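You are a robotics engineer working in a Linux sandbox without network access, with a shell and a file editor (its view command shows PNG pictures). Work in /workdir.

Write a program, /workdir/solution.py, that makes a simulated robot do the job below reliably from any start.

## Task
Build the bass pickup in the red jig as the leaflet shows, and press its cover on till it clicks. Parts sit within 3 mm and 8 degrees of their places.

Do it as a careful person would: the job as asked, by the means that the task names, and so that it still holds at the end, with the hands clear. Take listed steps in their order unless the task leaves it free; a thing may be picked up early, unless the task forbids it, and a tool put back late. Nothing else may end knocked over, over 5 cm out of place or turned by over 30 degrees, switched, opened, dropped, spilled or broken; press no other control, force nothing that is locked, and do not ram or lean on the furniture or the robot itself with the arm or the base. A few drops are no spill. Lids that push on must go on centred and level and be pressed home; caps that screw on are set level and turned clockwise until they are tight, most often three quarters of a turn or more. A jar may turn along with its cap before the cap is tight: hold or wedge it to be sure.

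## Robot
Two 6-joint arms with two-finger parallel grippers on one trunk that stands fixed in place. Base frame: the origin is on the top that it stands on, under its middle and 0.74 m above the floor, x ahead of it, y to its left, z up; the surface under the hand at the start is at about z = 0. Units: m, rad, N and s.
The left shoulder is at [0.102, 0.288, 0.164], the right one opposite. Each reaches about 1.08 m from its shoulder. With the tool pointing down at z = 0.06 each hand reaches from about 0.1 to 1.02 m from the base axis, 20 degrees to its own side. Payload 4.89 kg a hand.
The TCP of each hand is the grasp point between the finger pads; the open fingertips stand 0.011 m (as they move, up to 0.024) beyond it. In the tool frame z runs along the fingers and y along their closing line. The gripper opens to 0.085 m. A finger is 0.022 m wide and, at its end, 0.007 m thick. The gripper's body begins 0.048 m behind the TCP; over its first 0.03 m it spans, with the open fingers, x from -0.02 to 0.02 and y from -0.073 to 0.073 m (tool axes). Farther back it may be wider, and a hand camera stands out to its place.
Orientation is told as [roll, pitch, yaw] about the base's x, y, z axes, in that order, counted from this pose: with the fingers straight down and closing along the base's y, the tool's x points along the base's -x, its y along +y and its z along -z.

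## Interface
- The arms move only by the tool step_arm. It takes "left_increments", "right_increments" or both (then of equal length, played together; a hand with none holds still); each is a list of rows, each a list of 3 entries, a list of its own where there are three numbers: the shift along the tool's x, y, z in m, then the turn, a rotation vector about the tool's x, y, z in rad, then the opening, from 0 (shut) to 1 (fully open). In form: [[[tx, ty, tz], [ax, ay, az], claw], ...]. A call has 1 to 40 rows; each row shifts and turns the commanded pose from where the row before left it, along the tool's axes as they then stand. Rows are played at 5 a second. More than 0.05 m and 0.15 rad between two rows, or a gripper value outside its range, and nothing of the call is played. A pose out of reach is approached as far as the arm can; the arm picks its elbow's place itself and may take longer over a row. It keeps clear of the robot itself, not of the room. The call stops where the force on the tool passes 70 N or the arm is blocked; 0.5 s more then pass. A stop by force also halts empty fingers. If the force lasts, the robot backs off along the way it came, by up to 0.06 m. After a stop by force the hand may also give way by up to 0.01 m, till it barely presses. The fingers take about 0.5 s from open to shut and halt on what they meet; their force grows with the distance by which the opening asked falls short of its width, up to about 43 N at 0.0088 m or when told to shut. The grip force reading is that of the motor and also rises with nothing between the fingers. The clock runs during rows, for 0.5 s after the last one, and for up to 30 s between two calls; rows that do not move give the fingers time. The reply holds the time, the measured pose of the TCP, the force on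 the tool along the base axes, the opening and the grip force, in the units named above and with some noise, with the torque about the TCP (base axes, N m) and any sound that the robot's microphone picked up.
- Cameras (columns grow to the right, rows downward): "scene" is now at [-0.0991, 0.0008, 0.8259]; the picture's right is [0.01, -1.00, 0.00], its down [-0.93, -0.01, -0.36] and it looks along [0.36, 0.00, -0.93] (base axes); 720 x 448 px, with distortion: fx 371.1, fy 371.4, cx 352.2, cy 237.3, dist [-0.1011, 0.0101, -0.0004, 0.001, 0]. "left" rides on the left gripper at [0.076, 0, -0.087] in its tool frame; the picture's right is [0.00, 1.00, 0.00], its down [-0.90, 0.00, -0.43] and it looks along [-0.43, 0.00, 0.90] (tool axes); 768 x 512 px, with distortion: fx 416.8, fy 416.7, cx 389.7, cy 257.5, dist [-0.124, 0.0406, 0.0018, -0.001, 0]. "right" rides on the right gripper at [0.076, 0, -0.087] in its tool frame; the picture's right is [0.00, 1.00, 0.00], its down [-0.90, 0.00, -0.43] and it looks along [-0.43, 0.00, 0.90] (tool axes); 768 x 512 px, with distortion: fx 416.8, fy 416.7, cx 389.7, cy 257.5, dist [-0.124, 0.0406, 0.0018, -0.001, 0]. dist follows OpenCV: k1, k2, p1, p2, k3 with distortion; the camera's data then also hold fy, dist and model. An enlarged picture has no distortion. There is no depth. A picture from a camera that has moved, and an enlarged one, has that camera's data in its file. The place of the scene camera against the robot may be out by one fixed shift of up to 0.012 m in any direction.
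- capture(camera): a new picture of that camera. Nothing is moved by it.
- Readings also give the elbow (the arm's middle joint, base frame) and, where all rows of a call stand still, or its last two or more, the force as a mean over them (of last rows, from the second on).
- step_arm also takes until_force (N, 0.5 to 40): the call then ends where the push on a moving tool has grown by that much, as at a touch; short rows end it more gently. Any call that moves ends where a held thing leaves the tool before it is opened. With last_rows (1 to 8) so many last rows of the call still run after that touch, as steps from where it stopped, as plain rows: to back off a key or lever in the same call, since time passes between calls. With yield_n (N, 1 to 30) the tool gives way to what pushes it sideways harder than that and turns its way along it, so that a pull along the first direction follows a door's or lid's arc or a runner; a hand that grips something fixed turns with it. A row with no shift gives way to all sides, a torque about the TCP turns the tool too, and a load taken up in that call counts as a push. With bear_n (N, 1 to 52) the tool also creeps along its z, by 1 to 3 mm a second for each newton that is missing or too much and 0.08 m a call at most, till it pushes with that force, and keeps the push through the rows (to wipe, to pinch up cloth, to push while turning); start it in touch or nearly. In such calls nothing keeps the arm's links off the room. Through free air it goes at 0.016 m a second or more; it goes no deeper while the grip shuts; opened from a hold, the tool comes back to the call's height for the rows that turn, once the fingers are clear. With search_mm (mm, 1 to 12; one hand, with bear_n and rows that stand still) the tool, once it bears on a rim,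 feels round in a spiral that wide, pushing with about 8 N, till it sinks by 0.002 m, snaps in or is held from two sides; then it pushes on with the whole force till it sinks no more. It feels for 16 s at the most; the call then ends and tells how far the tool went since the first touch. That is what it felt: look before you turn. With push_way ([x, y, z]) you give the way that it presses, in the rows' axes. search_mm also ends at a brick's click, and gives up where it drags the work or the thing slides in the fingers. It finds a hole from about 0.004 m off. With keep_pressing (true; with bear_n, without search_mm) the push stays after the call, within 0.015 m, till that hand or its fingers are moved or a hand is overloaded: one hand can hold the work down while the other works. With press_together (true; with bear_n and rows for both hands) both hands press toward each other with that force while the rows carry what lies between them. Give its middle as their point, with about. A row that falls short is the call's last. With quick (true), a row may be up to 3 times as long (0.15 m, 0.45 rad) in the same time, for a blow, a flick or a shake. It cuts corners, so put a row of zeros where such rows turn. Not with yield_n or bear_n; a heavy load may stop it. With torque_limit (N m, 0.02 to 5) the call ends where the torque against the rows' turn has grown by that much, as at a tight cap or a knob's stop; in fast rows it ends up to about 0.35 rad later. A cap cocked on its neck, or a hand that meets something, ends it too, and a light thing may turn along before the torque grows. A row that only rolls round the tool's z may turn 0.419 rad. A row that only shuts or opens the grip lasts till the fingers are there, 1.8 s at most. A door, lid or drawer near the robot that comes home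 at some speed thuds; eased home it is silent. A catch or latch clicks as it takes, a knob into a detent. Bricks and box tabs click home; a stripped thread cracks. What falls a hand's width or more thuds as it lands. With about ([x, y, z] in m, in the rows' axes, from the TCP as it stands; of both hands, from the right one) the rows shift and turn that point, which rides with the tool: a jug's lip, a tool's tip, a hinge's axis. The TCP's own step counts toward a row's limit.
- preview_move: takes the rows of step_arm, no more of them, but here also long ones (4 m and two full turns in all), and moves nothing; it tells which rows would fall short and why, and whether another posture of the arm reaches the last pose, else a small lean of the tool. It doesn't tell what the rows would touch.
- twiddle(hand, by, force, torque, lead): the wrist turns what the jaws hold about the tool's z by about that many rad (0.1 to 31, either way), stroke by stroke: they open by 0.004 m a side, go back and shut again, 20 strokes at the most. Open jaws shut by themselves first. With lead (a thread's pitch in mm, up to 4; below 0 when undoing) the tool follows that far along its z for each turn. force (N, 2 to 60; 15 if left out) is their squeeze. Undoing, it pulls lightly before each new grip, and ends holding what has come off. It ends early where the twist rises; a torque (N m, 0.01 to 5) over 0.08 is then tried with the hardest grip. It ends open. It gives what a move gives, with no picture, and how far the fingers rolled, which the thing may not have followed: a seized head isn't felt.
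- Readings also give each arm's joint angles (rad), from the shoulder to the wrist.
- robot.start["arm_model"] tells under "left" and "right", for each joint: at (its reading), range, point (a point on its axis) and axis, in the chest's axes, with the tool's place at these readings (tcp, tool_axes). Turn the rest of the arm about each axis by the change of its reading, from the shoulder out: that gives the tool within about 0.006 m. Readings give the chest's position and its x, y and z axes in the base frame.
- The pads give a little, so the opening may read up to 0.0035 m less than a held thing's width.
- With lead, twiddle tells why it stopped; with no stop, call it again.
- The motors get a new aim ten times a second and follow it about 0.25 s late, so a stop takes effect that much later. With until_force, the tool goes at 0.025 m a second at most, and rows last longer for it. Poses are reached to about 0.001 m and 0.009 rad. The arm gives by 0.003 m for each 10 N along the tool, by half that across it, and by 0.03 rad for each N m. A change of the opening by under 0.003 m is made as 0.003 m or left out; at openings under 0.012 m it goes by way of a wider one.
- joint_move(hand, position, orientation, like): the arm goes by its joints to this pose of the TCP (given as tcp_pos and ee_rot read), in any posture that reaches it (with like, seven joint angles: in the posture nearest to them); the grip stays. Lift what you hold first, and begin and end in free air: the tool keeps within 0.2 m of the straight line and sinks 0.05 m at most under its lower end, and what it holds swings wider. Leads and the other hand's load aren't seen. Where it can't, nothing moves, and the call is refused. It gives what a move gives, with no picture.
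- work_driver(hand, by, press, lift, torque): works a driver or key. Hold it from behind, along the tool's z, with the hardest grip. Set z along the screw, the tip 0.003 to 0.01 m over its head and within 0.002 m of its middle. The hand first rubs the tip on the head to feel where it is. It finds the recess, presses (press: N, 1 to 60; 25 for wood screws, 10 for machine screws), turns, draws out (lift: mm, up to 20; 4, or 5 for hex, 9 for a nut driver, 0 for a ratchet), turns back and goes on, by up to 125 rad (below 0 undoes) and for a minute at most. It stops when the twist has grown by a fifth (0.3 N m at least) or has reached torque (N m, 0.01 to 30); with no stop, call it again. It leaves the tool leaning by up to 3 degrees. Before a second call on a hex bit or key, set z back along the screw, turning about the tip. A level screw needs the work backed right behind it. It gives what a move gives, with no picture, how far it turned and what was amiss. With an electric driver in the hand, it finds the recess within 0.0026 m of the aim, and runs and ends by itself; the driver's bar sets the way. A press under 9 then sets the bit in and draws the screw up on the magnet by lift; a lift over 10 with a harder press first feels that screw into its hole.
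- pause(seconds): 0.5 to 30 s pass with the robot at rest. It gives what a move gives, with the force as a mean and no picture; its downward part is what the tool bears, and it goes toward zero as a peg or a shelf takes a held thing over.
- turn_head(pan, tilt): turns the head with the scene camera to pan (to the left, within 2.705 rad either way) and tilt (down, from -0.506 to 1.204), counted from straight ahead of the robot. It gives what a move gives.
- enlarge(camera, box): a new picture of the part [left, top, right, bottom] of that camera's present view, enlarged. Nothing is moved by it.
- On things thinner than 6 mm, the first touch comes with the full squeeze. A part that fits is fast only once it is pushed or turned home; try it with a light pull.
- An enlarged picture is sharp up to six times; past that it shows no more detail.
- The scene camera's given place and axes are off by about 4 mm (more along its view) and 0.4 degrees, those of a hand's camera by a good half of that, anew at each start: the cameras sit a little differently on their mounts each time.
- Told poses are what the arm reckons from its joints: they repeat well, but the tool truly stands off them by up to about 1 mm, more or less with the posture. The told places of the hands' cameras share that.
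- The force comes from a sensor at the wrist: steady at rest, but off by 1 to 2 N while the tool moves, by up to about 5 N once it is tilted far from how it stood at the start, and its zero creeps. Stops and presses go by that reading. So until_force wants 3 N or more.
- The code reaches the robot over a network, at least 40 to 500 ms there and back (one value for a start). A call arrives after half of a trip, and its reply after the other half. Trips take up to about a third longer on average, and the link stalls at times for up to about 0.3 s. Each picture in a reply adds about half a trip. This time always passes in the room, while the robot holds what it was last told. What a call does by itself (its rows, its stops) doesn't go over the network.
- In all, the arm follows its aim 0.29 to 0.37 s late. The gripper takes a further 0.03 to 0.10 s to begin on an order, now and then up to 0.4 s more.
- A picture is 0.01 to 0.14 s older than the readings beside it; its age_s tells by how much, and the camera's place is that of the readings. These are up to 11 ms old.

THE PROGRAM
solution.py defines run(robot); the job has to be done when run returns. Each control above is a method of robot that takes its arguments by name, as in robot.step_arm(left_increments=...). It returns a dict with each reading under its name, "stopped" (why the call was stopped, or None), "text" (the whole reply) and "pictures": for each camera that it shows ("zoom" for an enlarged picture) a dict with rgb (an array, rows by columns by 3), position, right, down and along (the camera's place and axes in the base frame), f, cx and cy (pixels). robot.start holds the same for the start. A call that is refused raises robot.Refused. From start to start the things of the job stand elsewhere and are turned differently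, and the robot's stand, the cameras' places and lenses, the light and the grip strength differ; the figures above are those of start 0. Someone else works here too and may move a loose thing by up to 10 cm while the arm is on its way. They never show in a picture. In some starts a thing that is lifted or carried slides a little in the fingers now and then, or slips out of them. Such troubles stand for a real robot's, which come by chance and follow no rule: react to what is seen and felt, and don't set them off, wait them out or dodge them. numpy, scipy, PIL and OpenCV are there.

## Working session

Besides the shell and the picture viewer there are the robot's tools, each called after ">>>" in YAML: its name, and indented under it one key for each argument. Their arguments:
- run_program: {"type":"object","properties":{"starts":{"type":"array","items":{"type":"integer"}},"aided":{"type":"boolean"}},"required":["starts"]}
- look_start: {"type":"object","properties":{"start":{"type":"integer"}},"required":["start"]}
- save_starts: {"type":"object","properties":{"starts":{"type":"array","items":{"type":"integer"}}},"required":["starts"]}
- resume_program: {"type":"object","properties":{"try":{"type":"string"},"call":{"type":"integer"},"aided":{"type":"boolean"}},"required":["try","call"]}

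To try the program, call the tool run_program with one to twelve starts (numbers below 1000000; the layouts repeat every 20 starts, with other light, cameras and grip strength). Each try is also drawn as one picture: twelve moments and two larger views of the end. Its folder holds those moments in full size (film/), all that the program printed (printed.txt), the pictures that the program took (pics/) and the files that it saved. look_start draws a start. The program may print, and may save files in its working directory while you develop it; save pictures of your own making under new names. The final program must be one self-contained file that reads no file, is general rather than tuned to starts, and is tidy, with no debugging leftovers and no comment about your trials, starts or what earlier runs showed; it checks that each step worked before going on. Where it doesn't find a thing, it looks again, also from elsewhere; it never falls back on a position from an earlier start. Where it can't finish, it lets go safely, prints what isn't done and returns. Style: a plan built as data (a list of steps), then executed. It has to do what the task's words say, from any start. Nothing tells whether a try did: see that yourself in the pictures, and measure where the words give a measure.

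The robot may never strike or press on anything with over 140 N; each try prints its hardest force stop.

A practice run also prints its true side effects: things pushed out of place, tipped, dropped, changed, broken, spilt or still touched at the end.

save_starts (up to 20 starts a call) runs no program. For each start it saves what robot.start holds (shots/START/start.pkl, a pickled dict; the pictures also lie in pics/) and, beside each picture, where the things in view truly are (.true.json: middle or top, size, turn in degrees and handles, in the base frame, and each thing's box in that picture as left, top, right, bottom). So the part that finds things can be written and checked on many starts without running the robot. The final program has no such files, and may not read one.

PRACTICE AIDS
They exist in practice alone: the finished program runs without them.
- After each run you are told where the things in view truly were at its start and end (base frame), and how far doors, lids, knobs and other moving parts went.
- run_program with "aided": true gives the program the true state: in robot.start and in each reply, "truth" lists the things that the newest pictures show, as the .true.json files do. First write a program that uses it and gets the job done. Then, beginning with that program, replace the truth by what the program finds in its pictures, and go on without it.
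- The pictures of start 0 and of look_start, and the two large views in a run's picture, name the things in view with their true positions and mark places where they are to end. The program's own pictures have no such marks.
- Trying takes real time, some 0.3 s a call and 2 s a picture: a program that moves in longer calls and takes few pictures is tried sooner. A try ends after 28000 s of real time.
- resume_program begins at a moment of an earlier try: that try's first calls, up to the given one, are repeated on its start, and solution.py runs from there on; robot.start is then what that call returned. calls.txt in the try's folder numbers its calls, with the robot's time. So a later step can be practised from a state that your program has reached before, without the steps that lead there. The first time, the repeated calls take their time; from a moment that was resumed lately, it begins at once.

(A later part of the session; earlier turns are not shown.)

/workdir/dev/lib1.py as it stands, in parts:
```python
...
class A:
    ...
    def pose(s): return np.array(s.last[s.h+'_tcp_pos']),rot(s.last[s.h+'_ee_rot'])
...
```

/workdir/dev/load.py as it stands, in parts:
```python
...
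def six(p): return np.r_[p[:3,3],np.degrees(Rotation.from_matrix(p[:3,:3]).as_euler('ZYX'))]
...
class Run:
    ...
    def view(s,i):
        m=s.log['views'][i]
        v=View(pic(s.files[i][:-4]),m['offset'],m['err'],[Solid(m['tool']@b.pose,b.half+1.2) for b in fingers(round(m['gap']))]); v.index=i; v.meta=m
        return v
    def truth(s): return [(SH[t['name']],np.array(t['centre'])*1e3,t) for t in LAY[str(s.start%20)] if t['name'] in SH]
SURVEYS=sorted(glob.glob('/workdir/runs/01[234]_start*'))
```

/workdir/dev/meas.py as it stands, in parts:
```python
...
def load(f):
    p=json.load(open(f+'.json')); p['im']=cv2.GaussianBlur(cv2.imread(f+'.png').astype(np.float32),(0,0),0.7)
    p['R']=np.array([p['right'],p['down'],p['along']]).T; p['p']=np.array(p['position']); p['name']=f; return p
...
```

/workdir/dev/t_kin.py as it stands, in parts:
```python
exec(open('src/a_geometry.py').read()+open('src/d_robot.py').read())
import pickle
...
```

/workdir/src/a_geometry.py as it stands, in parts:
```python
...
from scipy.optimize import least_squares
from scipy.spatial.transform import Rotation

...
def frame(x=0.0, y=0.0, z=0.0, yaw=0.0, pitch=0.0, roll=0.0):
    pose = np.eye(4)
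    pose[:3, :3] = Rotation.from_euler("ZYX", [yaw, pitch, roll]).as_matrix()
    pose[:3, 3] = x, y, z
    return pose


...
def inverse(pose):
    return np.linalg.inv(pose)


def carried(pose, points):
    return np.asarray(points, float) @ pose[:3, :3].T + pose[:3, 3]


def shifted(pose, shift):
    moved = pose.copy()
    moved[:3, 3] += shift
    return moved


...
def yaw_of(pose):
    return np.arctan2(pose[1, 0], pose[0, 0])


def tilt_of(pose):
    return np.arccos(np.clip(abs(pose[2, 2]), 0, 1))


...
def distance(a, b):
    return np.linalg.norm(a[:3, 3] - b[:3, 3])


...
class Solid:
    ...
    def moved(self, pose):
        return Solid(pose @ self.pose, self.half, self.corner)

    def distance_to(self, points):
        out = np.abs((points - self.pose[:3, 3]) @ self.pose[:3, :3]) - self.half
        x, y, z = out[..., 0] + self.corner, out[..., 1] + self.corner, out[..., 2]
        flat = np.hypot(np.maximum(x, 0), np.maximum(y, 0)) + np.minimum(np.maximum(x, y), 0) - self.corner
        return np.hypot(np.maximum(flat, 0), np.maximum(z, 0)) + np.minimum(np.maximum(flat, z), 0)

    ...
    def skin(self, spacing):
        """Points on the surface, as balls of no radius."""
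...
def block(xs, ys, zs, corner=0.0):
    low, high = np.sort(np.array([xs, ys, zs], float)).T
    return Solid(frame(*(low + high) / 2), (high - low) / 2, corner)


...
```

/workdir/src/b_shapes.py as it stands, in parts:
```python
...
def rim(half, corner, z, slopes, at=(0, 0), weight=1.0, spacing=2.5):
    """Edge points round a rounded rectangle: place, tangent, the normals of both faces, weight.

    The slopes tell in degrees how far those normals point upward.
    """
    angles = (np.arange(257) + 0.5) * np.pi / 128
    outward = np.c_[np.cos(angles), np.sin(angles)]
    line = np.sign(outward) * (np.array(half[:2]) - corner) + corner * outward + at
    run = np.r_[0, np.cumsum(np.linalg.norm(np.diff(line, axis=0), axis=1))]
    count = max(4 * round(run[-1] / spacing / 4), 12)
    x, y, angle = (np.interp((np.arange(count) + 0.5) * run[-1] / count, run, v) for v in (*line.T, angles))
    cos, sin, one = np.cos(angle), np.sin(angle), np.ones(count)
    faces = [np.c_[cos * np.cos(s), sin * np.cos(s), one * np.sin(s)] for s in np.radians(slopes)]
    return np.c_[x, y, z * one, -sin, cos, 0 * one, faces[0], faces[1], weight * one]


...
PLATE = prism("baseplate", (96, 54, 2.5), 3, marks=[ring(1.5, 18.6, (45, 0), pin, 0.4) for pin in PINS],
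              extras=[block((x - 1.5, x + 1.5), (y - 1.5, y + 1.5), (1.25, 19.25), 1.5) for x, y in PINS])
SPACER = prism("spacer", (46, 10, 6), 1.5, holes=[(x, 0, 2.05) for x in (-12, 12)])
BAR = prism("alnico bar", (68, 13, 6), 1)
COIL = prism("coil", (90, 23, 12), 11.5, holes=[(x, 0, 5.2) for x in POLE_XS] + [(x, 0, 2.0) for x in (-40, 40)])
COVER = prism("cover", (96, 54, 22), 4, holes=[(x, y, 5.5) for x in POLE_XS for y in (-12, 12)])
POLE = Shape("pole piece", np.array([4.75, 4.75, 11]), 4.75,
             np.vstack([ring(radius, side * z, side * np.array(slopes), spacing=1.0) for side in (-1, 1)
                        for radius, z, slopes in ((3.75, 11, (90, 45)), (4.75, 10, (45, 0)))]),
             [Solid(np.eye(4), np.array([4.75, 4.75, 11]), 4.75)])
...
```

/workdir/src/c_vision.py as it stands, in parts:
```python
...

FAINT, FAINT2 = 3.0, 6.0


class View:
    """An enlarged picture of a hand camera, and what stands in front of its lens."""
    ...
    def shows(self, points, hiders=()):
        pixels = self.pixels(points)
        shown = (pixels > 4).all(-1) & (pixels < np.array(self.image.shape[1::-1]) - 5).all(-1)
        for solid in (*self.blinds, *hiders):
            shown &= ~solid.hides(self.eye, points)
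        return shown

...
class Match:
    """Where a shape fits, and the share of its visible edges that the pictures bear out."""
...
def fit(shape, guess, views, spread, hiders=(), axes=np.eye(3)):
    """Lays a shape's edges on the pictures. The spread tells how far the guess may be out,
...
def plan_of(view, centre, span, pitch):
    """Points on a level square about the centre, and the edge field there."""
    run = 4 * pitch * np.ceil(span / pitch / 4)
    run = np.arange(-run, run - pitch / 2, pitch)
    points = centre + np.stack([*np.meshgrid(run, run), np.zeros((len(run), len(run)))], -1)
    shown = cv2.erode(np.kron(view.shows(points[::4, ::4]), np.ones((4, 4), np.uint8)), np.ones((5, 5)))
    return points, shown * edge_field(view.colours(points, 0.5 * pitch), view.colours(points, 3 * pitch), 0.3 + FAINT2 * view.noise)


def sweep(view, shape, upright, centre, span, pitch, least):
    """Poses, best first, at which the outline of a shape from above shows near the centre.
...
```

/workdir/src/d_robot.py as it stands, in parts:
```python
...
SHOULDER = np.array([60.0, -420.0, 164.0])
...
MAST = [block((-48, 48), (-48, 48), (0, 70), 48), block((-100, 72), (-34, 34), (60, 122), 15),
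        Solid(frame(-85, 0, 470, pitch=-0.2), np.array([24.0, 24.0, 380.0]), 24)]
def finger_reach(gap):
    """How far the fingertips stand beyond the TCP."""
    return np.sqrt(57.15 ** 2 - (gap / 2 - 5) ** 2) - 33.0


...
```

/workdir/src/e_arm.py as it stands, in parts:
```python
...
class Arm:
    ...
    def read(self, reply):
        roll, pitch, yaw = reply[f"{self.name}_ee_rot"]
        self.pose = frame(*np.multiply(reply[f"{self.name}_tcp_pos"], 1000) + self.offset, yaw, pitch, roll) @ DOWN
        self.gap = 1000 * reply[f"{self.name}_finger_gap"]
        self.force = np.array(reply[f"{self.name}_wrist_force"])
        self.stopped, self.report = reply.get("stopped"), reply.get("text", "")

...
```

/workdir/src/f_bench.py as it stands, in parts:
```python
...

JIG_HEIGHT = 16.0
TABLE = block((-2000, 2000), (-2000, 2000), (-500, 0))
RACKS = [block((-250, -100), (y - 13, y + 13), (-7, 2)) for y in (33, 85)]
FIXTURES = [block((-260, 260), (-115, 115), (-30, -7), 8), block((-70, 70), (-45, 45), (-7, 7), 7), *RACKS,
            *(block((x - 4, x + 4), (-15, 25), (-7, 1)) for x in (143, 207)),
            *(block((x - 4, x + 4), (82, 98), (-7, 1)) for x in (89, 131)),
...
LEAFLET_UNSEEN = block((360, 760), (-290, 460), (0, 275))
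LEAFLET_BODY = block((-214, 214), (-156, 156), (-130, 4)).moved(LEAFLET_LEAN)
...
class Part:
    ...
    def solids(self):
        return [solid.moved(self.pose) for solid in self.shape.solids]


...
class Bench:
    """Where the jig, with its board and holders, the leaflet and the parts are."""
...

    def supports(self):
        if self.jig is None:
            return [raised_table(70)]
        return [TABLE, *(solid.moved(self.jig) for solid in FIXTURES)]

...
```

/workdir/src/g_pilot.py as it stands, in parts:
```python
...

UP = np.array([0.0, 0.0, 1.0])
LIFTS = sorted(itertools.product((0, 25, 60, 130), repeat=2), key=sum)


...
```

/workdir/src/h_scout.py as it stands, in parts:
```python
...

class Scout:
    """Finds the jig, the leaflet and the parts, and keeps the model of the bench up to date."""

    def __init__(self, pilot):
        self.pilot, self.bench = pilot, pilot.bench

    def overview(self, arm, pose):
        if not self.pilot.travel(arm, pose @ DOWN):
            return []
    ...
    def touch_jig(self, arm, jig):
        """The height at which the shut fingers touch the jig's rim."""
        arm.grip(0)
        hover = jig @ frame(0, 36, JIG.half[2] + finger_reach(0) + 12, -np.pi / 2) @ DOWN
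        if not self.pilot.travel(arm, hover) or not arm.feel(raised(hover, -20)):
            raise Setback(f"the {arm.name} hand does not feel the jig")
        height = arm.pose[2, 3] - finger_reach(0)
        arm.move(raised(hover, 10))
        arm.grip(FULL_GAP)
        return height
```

```bash
cd /workdir && python3 - <<'E'
s=open('src/a_geometry.py').read()
s=s.replace("from scipy.spatial.transform","from scipy.spatial import ConvexHull\nfrom scipy.spatial.transform")
open('src/a_geometry.py','w').write(s)

s=open('src/b_shapes.py').read()
s=s.replace('''    return np.c_[x, y, z * one, -sin, cos, 0 * one, faces[0], faces[1], weight * one]''','''    end_bonus = 0.6 * (half[0] / half[1] - 1) * cos ** 8
    return np.c_[x, y, z * one, -sin, cos, 0 * one, faces[0], faces[1], weight * (1 + end_bonus)]''')
open('src/b_shapes.py','w').write(s)

s=open('src/c_vision.py').read()
s=s.replace("FAINT, FAINT2 = 3.0, 6.0\n\n\n","").replace("FAINT2 *","6 *").replace("FAINT *","3 *")
open('src/c_vision.py','w').write(s)

s=open('src/f_bench.py').read()
a=s.index('    def supports'); 
s=s[:a]+'''    def fixtures(self):
        if self.jig is None:
            return [TABLE.moved(frame(z=70))]
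        return [TABLE, *(solid.moved(self.jig) for solid in FIXTURES)]

    def tall_things(self):
        return [*MAST, LEAFLET_UNSEEN if self.leaflet is None else LEAFLET_BODY.moved(self.leaflet)]

    def obstacles(self, *but):
        return [*self.fixtures(), *self.tall_things(),
                *(solid for part in self.parts if part not in but for solid in part.solids())]

    def loose(self, shape=None):
        return [part for part in self.parts if not part.seated and shape in (None, part.shape)]

    def ground(self, points):
        """The height of the table, fixture or seated part under each point."""
        heights = np.zeros(len(points))
        for solid in self.fixtures() + [solid for part in self.parts if part.seated for solid in part.solids()]:
            under = solid.distance_to(np.c_[points[:, :2], np.full(len(points), solid.pose[2, 3])]) < 0
            heights[under] = np.maximum(heights[under], solid.pose[2, 3] + solid.half[2])
        return heights

    def rests(self, shape, pose):
        """The poses in which a part may rest about here, level or tipped over an edge."""
        if shape.is_round:
            return self.pole_rests(pose)
        top = carried(pose, (0, 0, shape.half[2]))
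        foot = frame(*top[:2], 0, yaw_of(pose))
        spots = shape.solids[0].skin(1.5)[:, :3]
        spots = spots[spots[:, 2] < 0.01 - shape.half[2]]
        spots[:, 2] = self.ground(carried(foot, spots))
        facets = ConvexHull(np.vstack([spots, spots * (1, 1, 0) - UP])).equations
        planes = -facets[facets[:, 2] > 0.6][:, [0, 1, 3]] / facets[facets[:, 2] > 0.6][:, 2:3]
        chosen = [planes[(planes @ (x, y, 1)).argmin()] for x, y in ((0, 0), (5, 0), (-5, 0), (0, 4), (0, -4))]
        poses = [foot @ frame(z=c, pitch=-np.arctan(a), roll=np.arctan(b)) @ frame(z=shape.half[2])
                 for a, b, c in dict.fromkeys(tuple(plane.round(2)) for plane in chosen)]
        return [shifted(rest, (top - carried(rest, (0, 0, shape.half[2]))) * (1, 1, 0)) for rest in poses]

    def pole_rests(self, pose):
        x, y, _ = pose[:3, 3]
        if tilt_of(pose) < 0.8:
            in_rack = np.linalg.norm(carried(self.jig, RACK_HOLES)[:, :2] - (x, y), axis=1).min() < 3
            return [frame(x, y, POLE.half[2] + (BOARD_TOP if in_rack else self.ground(pose[None, :3, 3])[0]))]
        heights = self.ground(carried(pose, [(0, side, end) for side in (-1.5, 1.5) for end in (-7, 7)]))
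        lying = frame(x, y, heights.max() + POLE.corner, np.arctan2(pose[1, 2], pose[0, 2]), np.pi / 2)
        return [lying] if np.ptp(heights) < 1 else []
'''
s=s.replace("JIG_HEIGHT = 16.0\n","UP = np.array([0.0, 0.0, 1.0])\nJIG_HEIGHT, BOARD_TOP = 16.0, 9.0\n")
s=s.replace('''RACKS = [block((-250, -100), (y - 13, y + 13), (-7, 2)) for y in (33, 85)]
FIXTURES = [block((-260, 260), (-115, 115), (-30, -7), 8), block((-70, 70), (-45, 45), (-7, 7), 7), *RACKS,
''','''RACK_HOLES = [(x, y, 0) for x in (-235, -195, -155, -115) for y in (33, 85)]
FIXTURES = [block((-260, 260), (-115, 115), (-30, -7), 8), block((-70, 70), (-45, 45), (-7, 7), 7),
            *(block((-250, -100), (y - 13, y + 13), (-7, 2)) for y in (33, 85)),
''')
open('src/f_bench.py','w').write(s)
s=open('src/g_pilot.py').read()
s=s.replace("UP = np.array([0.0, 0.0, 1.0])\n","")
open('src/g_pilot.py','w').write(s)

s=open('src/h_scout.py').read()
s=s.replace('''class Scout:''','''@dataclass(frozen=True)
class Look:
    """How to tell a kind of part from above: its stance, the least score, and the range of log(red / blue)."""
    shape: Shape
    stance: np.ndarray
    pitch: float
    least: float
    warmth: tuple


LOOKS = [Look(COVER, frame(z=20), 1.5, 0.66, (-0.3, 0.6)),
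         Look(PLATE, frame(z=16), 1.5, 0.5, (0.2, 1.5)),
         Look(COIL, frame(z=14), 1.2, 0.54, (-0.6, 0.4)),
         Look(BAR, frame(z=17), 1.2, 0.6, (-0.6, 0.15)),
         Look(SPACER, frame(z=17), 0.9, 0.62, (0.12, 0.9)),
         Look(POLE, frame(z=15), 0.5, 0.45, (-0.6, 0.35)),
         Look(POLE, frame(z=7, pitch=np.pi / 2), 0.7, 0.42, (-0.6, 0.35))]
STOCK = {PLATE: 1, SPACER: 2, BAR: 1, COIL: 2, POLE: 8, COVER: 1}


def is_lying(shape, pose):
    return shape.is_round and tilt_of(pose) > 0.8


def look_of(shape, pose):
    return next(look for look in LOOKS if look.shape is shape and is_lying(shape, look.stance) == is_lying(shape, pose))


def has_colour(view, shape, pose):
    """Tells a part from cloth, jig, holes and bare board by the colour of its top."""
    along, across = np.meshgrid(np.linspace(-0.7, 0.7, 9), np.linspace(-0.7, 0.7, 9))
    lying = is_lying(shape, pose)
    face = (-np.sqrt(1 - across ** 2), across, along) if lying else (along * 0.8, across, 1 + 0 * along)
    colours = view.colours(carried(pose, np.stack(face, -1) * shape.half), 0.3)
    red, green, blue = 2 * np.log(np.median(colours, (0, 1)))
    low, high = look_of(shape, pose).warmth
    if not low < red - blue < high or green - (red + blue) / 2 < -0.15:
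        return False
    if lying:
        return colours.mean((1, 2)).std() > 0.33
    surround = view.colours(pose[:3, 3] + 35 * np.stack([along, across, 0 * along], -1), 1)
    return not shape.is_round or np.median(colours) > 0.6 * np.median(surround)


def overlap(a, b):
    """Tells whether two parts would cover one another, seen from above."""
    body_a, body_b = (part.shape.solids[0].moved(shifted(part.pose, -part.pose[2, 3] * UP)) for part in (a, b))
    if distance(body_a.pose, body_b.pose) > np.linalg.norm(body_a.half) + np.linalg.norm(body_b.half):
        return False
    return min(one.distance_to(carried(inverse(frame()), other.skin(4)[:, :3]) * (1, 1, 0)).min()
               for one, other in ((body_a, body_b), (body_b, body_a))) < -min(2.5, 0.9 * min(*body_a.half, *body_b.half))


class Scout:''')
s+='''
    def settle(self, shape, pose, views, slack=1.5):
        """The best fit of a part that rests about here."""
        hiders = self.bench.tall_things()
        best = Match(pose, 0.0)
        for rest in self.bench.rests(shape, pose):
            tipped = tilt_of(rest) > 0.03 and not shape.is_round
            if len(views) == 1:
                sight = views[0].eye - pose[:3, 3]
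                rest = shifted(rest, sight * (1, 1, 0) * (rest[2, 3] - pose[2, 3]) / sight[2])
            lean = 0.06 if tipped else 0.002
            turn = 0.001 if shape.is_round and not is_lying(shape, rest) else 0.02 * slack * (3 if shape.is_round else 1)
            match = fit(shape, rest, views, (slack, slack, 1.0 if tipped else 0.3, lean, lean, turn), hiders)
            if match.score - 0.03 * tipped > best.score:
                best = Match(match.pose, match.score - 0.03 * tipped)
        return best

    def is_possible(self, part):
        """Tells whether the part stands clear of the robot, the leaflet and the seated parts like it."""
        x, y, _ = centre = part.pose[:3, 3]
        twins = [other for other in self.bench.parts if other.seated and other.shape is part.shape]
        return (np.hypot(x - SHOULDER[0], abs(y) + SHOULDER[1]) > 85
                and all(solid.distance_to(centre) > 3 for solid in self.bench.tall_things())
                and all(np.linalg.norm((twin.pose[:3, 3] - centre)[:2]) > 5 for twin in twins))

    def scan(self, view, centre, span, shapes):
        """Brings the model up to date within a square about the centre."""
        bench, found = self.bench, []
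        for part in bench.loose():
            if np.abs(part.pose[:2, 3] - centre[:2]).max() < span and view.shows(part.pose[None, :3, 3], bench.tall_things())[0]:
                match = self.settle(part.shape, part.pose, [view], 0.8)
                bench.parts.remove(part)
                if match.score > 0.85 * look_of(part.shape, part.pose).least and has_colour(view, part.shape, match.pose):
                    part.pose, part.score = match.pose, match.score
                    found.append(part)
        for look in (look for look in LOOKS if look.shape in shapes):
            roughs = sweep(view, look.shape, look.stance, centre * (1, 1, 0), span, look.pitch, 0.55 * look.least)
            for rough in roughs[:40 if look.shape.is_round else 6]:
                if has_colour(view, look.shape, rough.pose):
                    match = self.settle(look.shape, rough.pose, [view])
                    part = Part(look.shape, match.pose, match.score)
                    if match.score > look.least and has_colour(view, part.shape, part.pose) and self.is_possible(part):
                        found.append(part)
        kept = []
        for part in sorted(bench.loose() + found, key=lambda part: -part.score - (0 if part.shape.is_round else 0.3)):
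            if not any(overlap(part, other) for other in kept):
                kept.append(part)
        bench.parts = [part for part in bench.parts if part.seated] + kept
'''
s=s.replace("carried(inverse(frame()), other.skin(4)[:, :3]) * (1, 1, 0)","other.skin(4)[:, :3] * (1, 1, 0)")
s=s.replace("height = arm.pose[2, 3] - finger_reach(0)","height = arm.pose[2, 3] - finger_reach(0) + TOUCH_GIVE")
s=s.replace("STOCK = {","TOUCH_GIVE = 0.5\nSTOCK = {")
open('src/h_scout.py','w').write(s)
E
cat > dev/t_scan.py <<'E'
exec(open('dev/load.py').read())
from multiprocessing import Pool
import types
def job(d):
    cv2.setNumThreads(1); t0=time.time()
    r=Run(d); b=Bench(r.log['jig'],r.log['leaflet']); T=r.truth(); sc=Scout(types.SimpleNamespace(bench=b))
    for c,i in r.log['cells']: sc.scan(r.view(i),c,95,list(STOCK))
    o=d[-2:]+' %.0fs '%(time.time()-t0)+' '.join(str(len(b.loose(s))) for s in STOCK); used=set(); errs=[]
    for sh,c,t in T:
        P=[p for p in b.parts if p.shape is sh and np.linalg.norm(p.pose[:3,3]-c-(0,0,-9*(sh is PLATE)))<4]
        if not P: o+=f'\n   MISSED {sh.name} {c} tilt {t["tilt"]}'; continue
        used.add(P[0]); tl=np.degrees(tilt_of(P[0].pose))
        if abs(tl-t['tilt'])>2 or 2<t['tilt']<80: o+=f'\n   tilt {sh.name} {tl:.0f} vs {t["tilt"]} {P[0].pose[:3,3]-c} {P[0].score:.2f}'
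    for p in b.parts:
        if p not in used and (p.shape is not POLE or p.score<0.55 or tilt_of(p.pose)>.5): o+=f'\n   extra {p.shape.name} {six(p.pose)} {p.score:.2f}'
    return o
if __name__=='__main__':
    with Pool(2) as p: print('\n'.join(p.map(job,[d for d in SURVEYS if len(sys.argv)<2 or d[-2:] in sys.argv[1:]])))
E
export OMP_NUM_THREADS=1 OPENBLAS_NUM_THREADS=1; python3 dev/t_scan.py
```

```text
t0 11s 2 2 1 2 8 1
   tilt coil 29 vs 34 [-0.64 -0.24 -1.86] 0.76
   extra spacer [191.91 313.9   20.01  -0.37   0.     0.  ] 0.82
   extra baseplate [ 209.97 -117.82   19.25   89.97    0.     -0.  ] 0.53
21 11s 1 2 1 2 8 1
22 12s 1 2 1 2 8 1
23 11s 1 2 1 2 9 1
   extra pole piece [158.77 -96.02   4.76 -89.78  89.99 179.87] 0.44
24 11s 1 2 1 2 9 1
   tilt coil 17 vs 17 [ 0.18  0.47 -0.5 ] 0.87
   extra pole piece [ 256.65 -225.92    4.77  178.15   89.99  179.  ] 0.50
25 9s 2 2 1 2 7 0
   MISSED cover [412. 215.  20.] tilt 0
   MISSED pole piece [ 266. -203.   20.] tilt 0
   extra baseplate [ 260.99 -168.09   19.28   89.7     0.      0.  ] 0.51
26 11s 1 2 1 2 7 1
27 12s 1 2 1 2 10 1
   tilt coil 11 vs 10 [-0.79 -1.67 -0.81] 0.70
   MISSED pole piece [ 116. -181.    5.] tilt 90
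   extra spacer [141.96 313.83  20.03  -0.16   0.     0.  ] 0.84
   extra pole piece [ 120.28 -182.38    4.8    86.91   90.     -2.85] 0.53
   extra pole piece [152.1  -29.83  28.99  -0.    -0.    -0.  ] 0.51
   extra pole piece [ 335.39 -104.59   13.75 -178.83   89.99 -179.49] 0.44
28 11s 2 2 1 2 8 1
   tilt coil 10 vs 9 [-0.7   1.    0.29] 0.73
   extra spacer [242.32 215.01  20.     0.07  -0.     0.  ] 0.84
   extra baseplate [ 259.94 -218.23   19.28   90.28    0.      0.  ] 0.51
29 11s 1 2 1 2 8 1
30 11s 1 2 1 2 8 1
   tilt baseplate 9 vs 11 [ 0.77  1.19 -9.79] 0.80
31 11s 2 2 1 2 9 1
   extra baseplate [ 209.01 -168.44   19.26   90.08    0.      0.  ] 0.51
   extra pole piece [ 383.68 -108.21   13.75  175.4    90.      0.31] 0.47
33 11s 2 2 1 2 7 1
   tilt coil 24 vs 27 [-0.98 -0.37 -0.82] 0.82
   MISSED pole piece [99.  8. 11.] tilt 0
   extra baseplate [ 159.27 -168.46   19.25   89.79    0.     -0.  ] 0.51
35 11s 1 2 1 2 8 1
36 10s 1 2 1 2 9 0
   MISSED cover [412. 215.  20.] tilt 0
   extra pole piece [ 405.6   239.5    13.76  -87.04   90.   -176.93] 0.44
38 11s 1 2 1 2 8 1
39 12s 2 2 1 2 8 1
   tilt coil 8 vs 7 [-1.47 -0.29 -0.53] 0.78
   extra baseplate [ 209.09 -217.9    19.22   90.06    0.     -0.  ] 0.51
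```

```bash
cd /workdir && cat src/h_scout.py && cat src/e_arm.py
```

```text
# ---------------------------------------------------------------- finding things

@dataclass(frozen=True)
class Look:
    """How to tell a kind of part from above: its stance, the least score, and the range of log(red / blue)."""
    shape: Shape
    stance: np.ndarray
    pitch: float
    least: float
    warmth: tuple


LOOKS = [Look(COVER, frame(z=20), 1.5, 0.66, (-0.3, 0.6)),
         Look(PLATE, frame(z=16), 1.5, 0.5, (0.2, 1.5)),
         Look(COIL, frame(z=14), 1.2, 0.54, (-0.6, 0.4)),
         Look(BAR, frame(z=17), 1.2, 0.6, (-0.6, 0.15)),
         Look(SPACER, frame(z=17), 0.9, 0.62, (0.12, 0.9)),
         Look(POLE, frame(z=15), 0.5, 0.45, (-0.6, 0.35)),
         Look(POLE, frame(z=7, pitch=np.pi / 2), 0.7, 0.42, (-0.6, 0.35))]
TOUCH_GIVE = 0.5
STOCK = {PLATE: 1, SPACER: 2, BAR: 1, COIL: 2, POLE: 8, COVER: 1}


def is_lying(shape, pose):
    return shape.is_round and tilt_of(pose) > 0.8


def look_of(shape, pose):
    return next(look for look in LOOKS if look.shape is shape and is_lying(shape, look.stance) == is_lying(shape, pose))


def has_colour(view, shape, pose):
    """Tells a part from cloth, jig, holes and bare board by the colour of its top."""
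    along, across = np.meshgrid(np.linspace(-0.7, 0.7, 9), np.linspace(-0.7, 0.7, 9))
    lying = is_lying(shape, pose)
    face = (-np.sqrt(1 - across ** 2), across, along) if lying else (along * 0.8, across, 1 + 0 * along)
    colours = view.colours(carried(pose, np.stack(face, -1) * shape.half), 0.3)
    red, green, blue = 2 * np.log(np.median(colours, (0, 1)))
    low, high = look_of(shape, pose).warmth
    if not low < red - blue < high or green - (red + blue) / 2 < -0.15:
        return False
    if lying:
        return colours.mean((1, 2)).std() > 0.33
    surround = view.colours(pose[:3, 3] + 35 * np.stack([along, across, 0 * along], -1), 1)
    return not shape.is_round or np.median(colours) > 0.6 * np.median(surround)


def overlap(a, b):
    """Tells whether two parts would cover one another, seen from above."""
    body_a, body_b = (part.shape.solids[0].moved(shifted(part.pose, -part.pose[2, 3] * UP)) for part in (a, b))
    if distance(body_a.pose, body_b.pose) > np.linalg.norm(body_a.half) + np.linalg.norm(body_b.half):
        return False
    return min(one.distance_to(other.skin(4)[:, :3] * (1, 1, 0)).min()
               for one, other in ((body_a, body_b), (body_b, body_a))) < -min(2.5, 0.9 * min(*body_a.half, *body_b.half))


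class Scout:
    """Finds the jig, the leaflet and the parts, and keeps the model of the bench up to date."""

    def __init__(self, pilot):
        self.pilot, self.bench = pilot, pilot.bench

    def overview(self, arm, pose):
        if not self.pilot.travel(arm, pose @ DOWN):
            return []
        return [arm.photograph(carried(arm.pose @ LENS, [(-9, -9, 1), (9, 9, 1)]))]

    def find_jig(self):
        """Looks down from high up, from one place after another, till the jig shows."""
        for x, y in ((300, 0), (300, 200), (300, -200), (450, 100), (450, -100), (230, 0)):
            arm = self.pilot.arms_for((x, y))[0]
            for view in self.overview(arm, frame(x, y, 330, pitch=0.25)):
                for rough in sweep(view, JIG, frame(z=JIG_HEIGHT), np.array([x - 20.0, y, 0]), 230, 2.0, 0.25)[:6]:
                    match = fit(JIG, rough.pose, [view], (3, 3, 3, 0.003, 0.003, 0.03))
                    red, green, blue = np.median(view.colours(carried(match.pose, around((0, 0, 7), 38))[None], 1)[0], 0)
                    if match.score > 0.55 and red > 1.15 * max(green, blue):
                        self.bench.jig = frame(*match.pose[:2, 3], JIG_HEIGHT, yaw_of(match.pose) % np.pi)
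                        return
        raise Setback("the jig is nowhere in sight")

    def find_leaflet(self):
        expected = self.bench.jig @ frame(70, -150, -JIG_HEIGHT)
        views = []
        for aside in (230, 140):
            for arm in self.pilot.arms_for((0, 0)):
                views += self.overview(arm, expected @ frame(arm.side * aside, -30, 400, (arm.side + 1) * np.pi / 2, 0.1))
            match = leaflet_in(views, expected)
            if match.score > 0.4:
                self.bench.leaflet = match.pose
                return
        raise Setback("the leaflet is nowhere in sight")

    def calibrate(self, arm):
        """Learns how the camera sits from views all round the jig, and the height of the hand from a touch."""
        bench, views, poses = self.bench, [], []
        arm.lens_error = np.eye(4)
        for quarter, height in ((0, 220), (0, 85), (1, 85), (2, 85), (3, 85)):
            pose = bench.jig @ frame(z=height, yaw=(-1 - arm.side * quarter) * np.pi / 2) @ frame(x=60 - 0.55 * height) @ DOWN
            if self.pilot.travel(arm, pose):
                view = arm.photograph(carried(bench.jig, JIG.rims[:, :3] * 1.1))
                match = fit(JIG, bench.jig, [view], (3, 3, 3, 0.01, 0.01, 0.02))
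                if match.score > 0.55:
                    views.append(view)
                    poses.append(match.pose)
        if len(views) < 3:
            raise Setback(f"the {arm.name} camera has too few views of the jig")
        error, seen = lens_error_from(views, poses)
        felt = self.touch_jig(arm, seen) - JIG.half[2]
        arm.lens_error = frame(*LENS[2, :3] * (seen[2, 3] - felt)) @ error
        if not any(other.offset.any() for other in self.pilot.arms):
            bench.jig = frame(*seen[:2, 3], JIG_HEIGHT, yaw_of(seen))
        arm.shift_origin(bench.jig[:3, 3] - (*seen[:2, 3], felt))

    def touch_jig(self, arm, jig):
        """The height at which the shut fingers touch the jig's rim."""
        arm.grip(0)
        hover = jig @ frame(0, 36, JIG.half[2] + finger_reach(0) + 12, -np.pi / 2) @ DOWN
        if not self.pilot.travel(arm, hover) or not arm.feel(raised(hover, -20)):
            raise Setback(f"the {arm.name} hand does not feel the jig")
        height = arm.pose[2, 3] - finger_reach(0) + TOUCH_GIVE
        arm.move(raised(hover, 10))
        arm.grip(FULL_GAP)
        return height

    def settle(self, shape, pose, views, slack=1.5):
        """The best fit of a part that rests about here."""
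        hiders = self.bench.tall_things()
        best = Match(pose, 0.0)
        for rest in self.bench.rests(shape, pose):
            tipped = tilt_of(rest) > 0.03 and not shape.is_round
            if len(views) == 1:
                sight = views[0].eye - pose[:3, 3]
                rest = shifted(rest, sight * (1, 1, 0) * (rest[2, 3] - pose[2, 3]) / sight[2])
            lean = 0.06 if tipped else 0.002
            turn = 0.001 if shape.is_round and not is_lying(shape, rest) else 0.02 * slack * (3 if shape.is_round else 1)
            match = fit(shape, rest, views, (slack, slack, 1.0 if tipped else 0.3, lean, lean, turn), hiders)
            if match.score - 0.03 * tipped > best.score:
                best = Match(match.pose, match.score - 0.03 * tipped)
        return best

    def is_possible(self, part):
        """Tells whether the part stands clear of the robot, the leaflet and the seated parts like it."""
        x, y, _ = centre = part.pose[:3, 3]
        twins = [other for other in self.bench.parts if other.seated and other.shape is part.shape]
        return (np.hypot(x - SHOULDER[0], abs(y) + SHOULDER[1]) > 85
                and all(solid.distance_to(centre) > 3 for solid in self.bench.tall_things())
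                and all(np.linalg.norm((twin.pose[:3, 3] - centre)[:2]) > 5 for twin in twins))

    def scan(self, view, centre, span, shapes):
        """Brings the model up to date within a square about the centre."""
        bench, found = self.bench, []
        for part in bench.loose():
            if np.abs(part.pose[:2, 3] - centre[:2]).max() < span and view.shows(part.pose[None, :3, 3], bench.tall_things())[0]:
                match = self.settle(part.shape, part.pose, [view], 0.8)
                bench.parts.remove(part)
                if match.score > 0.85 * look_of(part.shape, part.pose).least and has_colour(view, part.shape, match.pose):
                    part.pose, part.score = match.pose, match.score
                    found.append(part)
        for look in (look for look in LOOKS if look.shape in shapes):
            roughs = sweep(view, look.shape, look.stance, centre * (1, 1, 0), span, look.pitch, 0.55 * look.least)
            for rough in roughs[:40 if look.shape.is_round else 6]:
                if has_colour(view, look.shape, rough.pose):
                    match = self.settle(look.shape, rough.pose, [view])
                    part = Part(look.shape, match.pose, match.score)
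                    if match.score > look.least and has_colour(view, part.shape, part.pose) and self.is_possible(part):
                        found.append(part)
        kept = []
        for part in sorted(bench.loose() + found, key=lambda part: -part.score - (0 if part.shape.is_round else 0.3)):
            if not any(overlap(part, other) for other in kept):
                kept.append(part)
        bench.parts = [part for part in bench.parts if part.seated] + kept


# ---------------------------------------------------------------- driving an arm

class Arm:
    """One arm: its readings, the pose that it was last told to take, and its camera."""

    def __init__(self, robot, name):
        self.robot, self.name, self.side = robot, name, 1 if name == "left" else -1
        self.optics = robot.start["pictures"][name]
        self.offset, self.lens_error = np.zeros(3), np.eye(4)
        self.read(robot.start)
        self.aim, self.width, self.load = self.pose, FULL_GAP, None

    def read(self, reply):
        roll, pitch, yaw = reply[f"{self.name}_ee_rot"]
        self.pose = frame(*np.multiply(reply[f"{self.name}_tcp_pos"], 1000) + self.offset, yaw, pitch, roll) @ DOWN
        self.gap = 1000 * reply[f"{self.name}_finger_gap"]
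        self.force = np.array(reply[f"{self.name}_wrist_force"])
        self.stopped, self.report = reply.get("stopped"), reply.get("text", "")

    def shift_origin(self, shift):
        """Makes the arm's readings agree with the model of the bench."""
        self.offset, self.pose, self.aim = self.offset + shift, shifted(self.pose, shift), shifted(self.aim, shift)

    def increments(self, poses):
        steps = [twist_of(inverse(a) @ b) for a, b in zip([self.aim, *poses], poses)]
        rows = [[(step[:3] / 1000).tolist(), step[3:].tolist(), min(self.width / FULL_GAP, 1.0)] for step in steps]
        return {f"{self.name}_increments": rows}

    def can_play(self, poses):
        """Asks the robot whether it reaches all of these poses."""
        sample = [poses[k] for k in np.unique(np.linspace(0, len(poses) - 1, 36).round().astype(int))]
        try:
            return "fall short" not in self.robot.preview_move(**self.increments(sample))["text"]
        except self.robot.Refused:
            return False

    def play(self, poses, **options):
        """Goes through the poses; tells whether it came to the last one."""
        for first in range(0, len(poses), 40):
            batch = poses[first:first + 40]
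            self.read(self.robot.step_arm(**self.increments(batch), **options))
            miss = twist_of(inverse(batch[-1]) @ self.pose)
            if self.stopped or np.linalg.norm(miss[:3]) > 4 or np.linalg.norm(miss[3:]) > 0.04:
                self.aim = self.pose
                return False
            self.aim = batch[-1] @ twisted(miss * (0.5, 0.5, 0.5, 0.2, 0.2, 0.2) * (not options))
        return True

    def move(self, pose, step=20):
        return self.play([*line_between(self.aim, pose, step), pose])

    def feel(self, pose, force=4):
        """Goes slowly toward the pose; tells whether it touched something on the way."""
        return not self.play(line_between(self.aim, pose, 5), until_force=force)

    def grip(self, width):
        self.width = float(np.clip(width, 0, FULL_GAP))
        self.play([self.aim] * 3)

    def photograph(self, points):
        """An enlarged picture that takes in the points."""
        optics = self.optics
        height, width = np.shape(optics["rgb"])[:2]
        seen = carried(inverse(self.pose @ LENS), points)
        slopes = np.clip(seen[:, :2] / np.maximum(seen[:, 2:], 1), -1.2, 1.2)
        squares, (k1, k2) = (slopes ** 2).sum(1, keepdims=True), optics.get("dist", (0, 0))[:2]
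        pixels = slopes * (1 + k1 * squares + k2 * squares ** 2) * optics["f"] + (optics["cx"], optics["cy"])
        low, high = np.clip([pixels.min(0) - 10, pixels.max(0) + 10], 0, (width, height))
        size = np.array([width, height]) * max(((high - low) / (width, height)).max(), 1 / 5)
        corner = np.clip((low + high - size) / 2, 0, (width, height) - size)
        reply = self.robot.enlarge(camera=self.name, box=[int(v) for v in (*corner, *(corner + size))])
        blinds = [Solid(self.pose @ solid.pose, solid.half + 1.2) for solid in fingers(round(self.gap))]
        return View(reply["pictures"]["zoom"], self.offset, self.lens_error, blinds)
```

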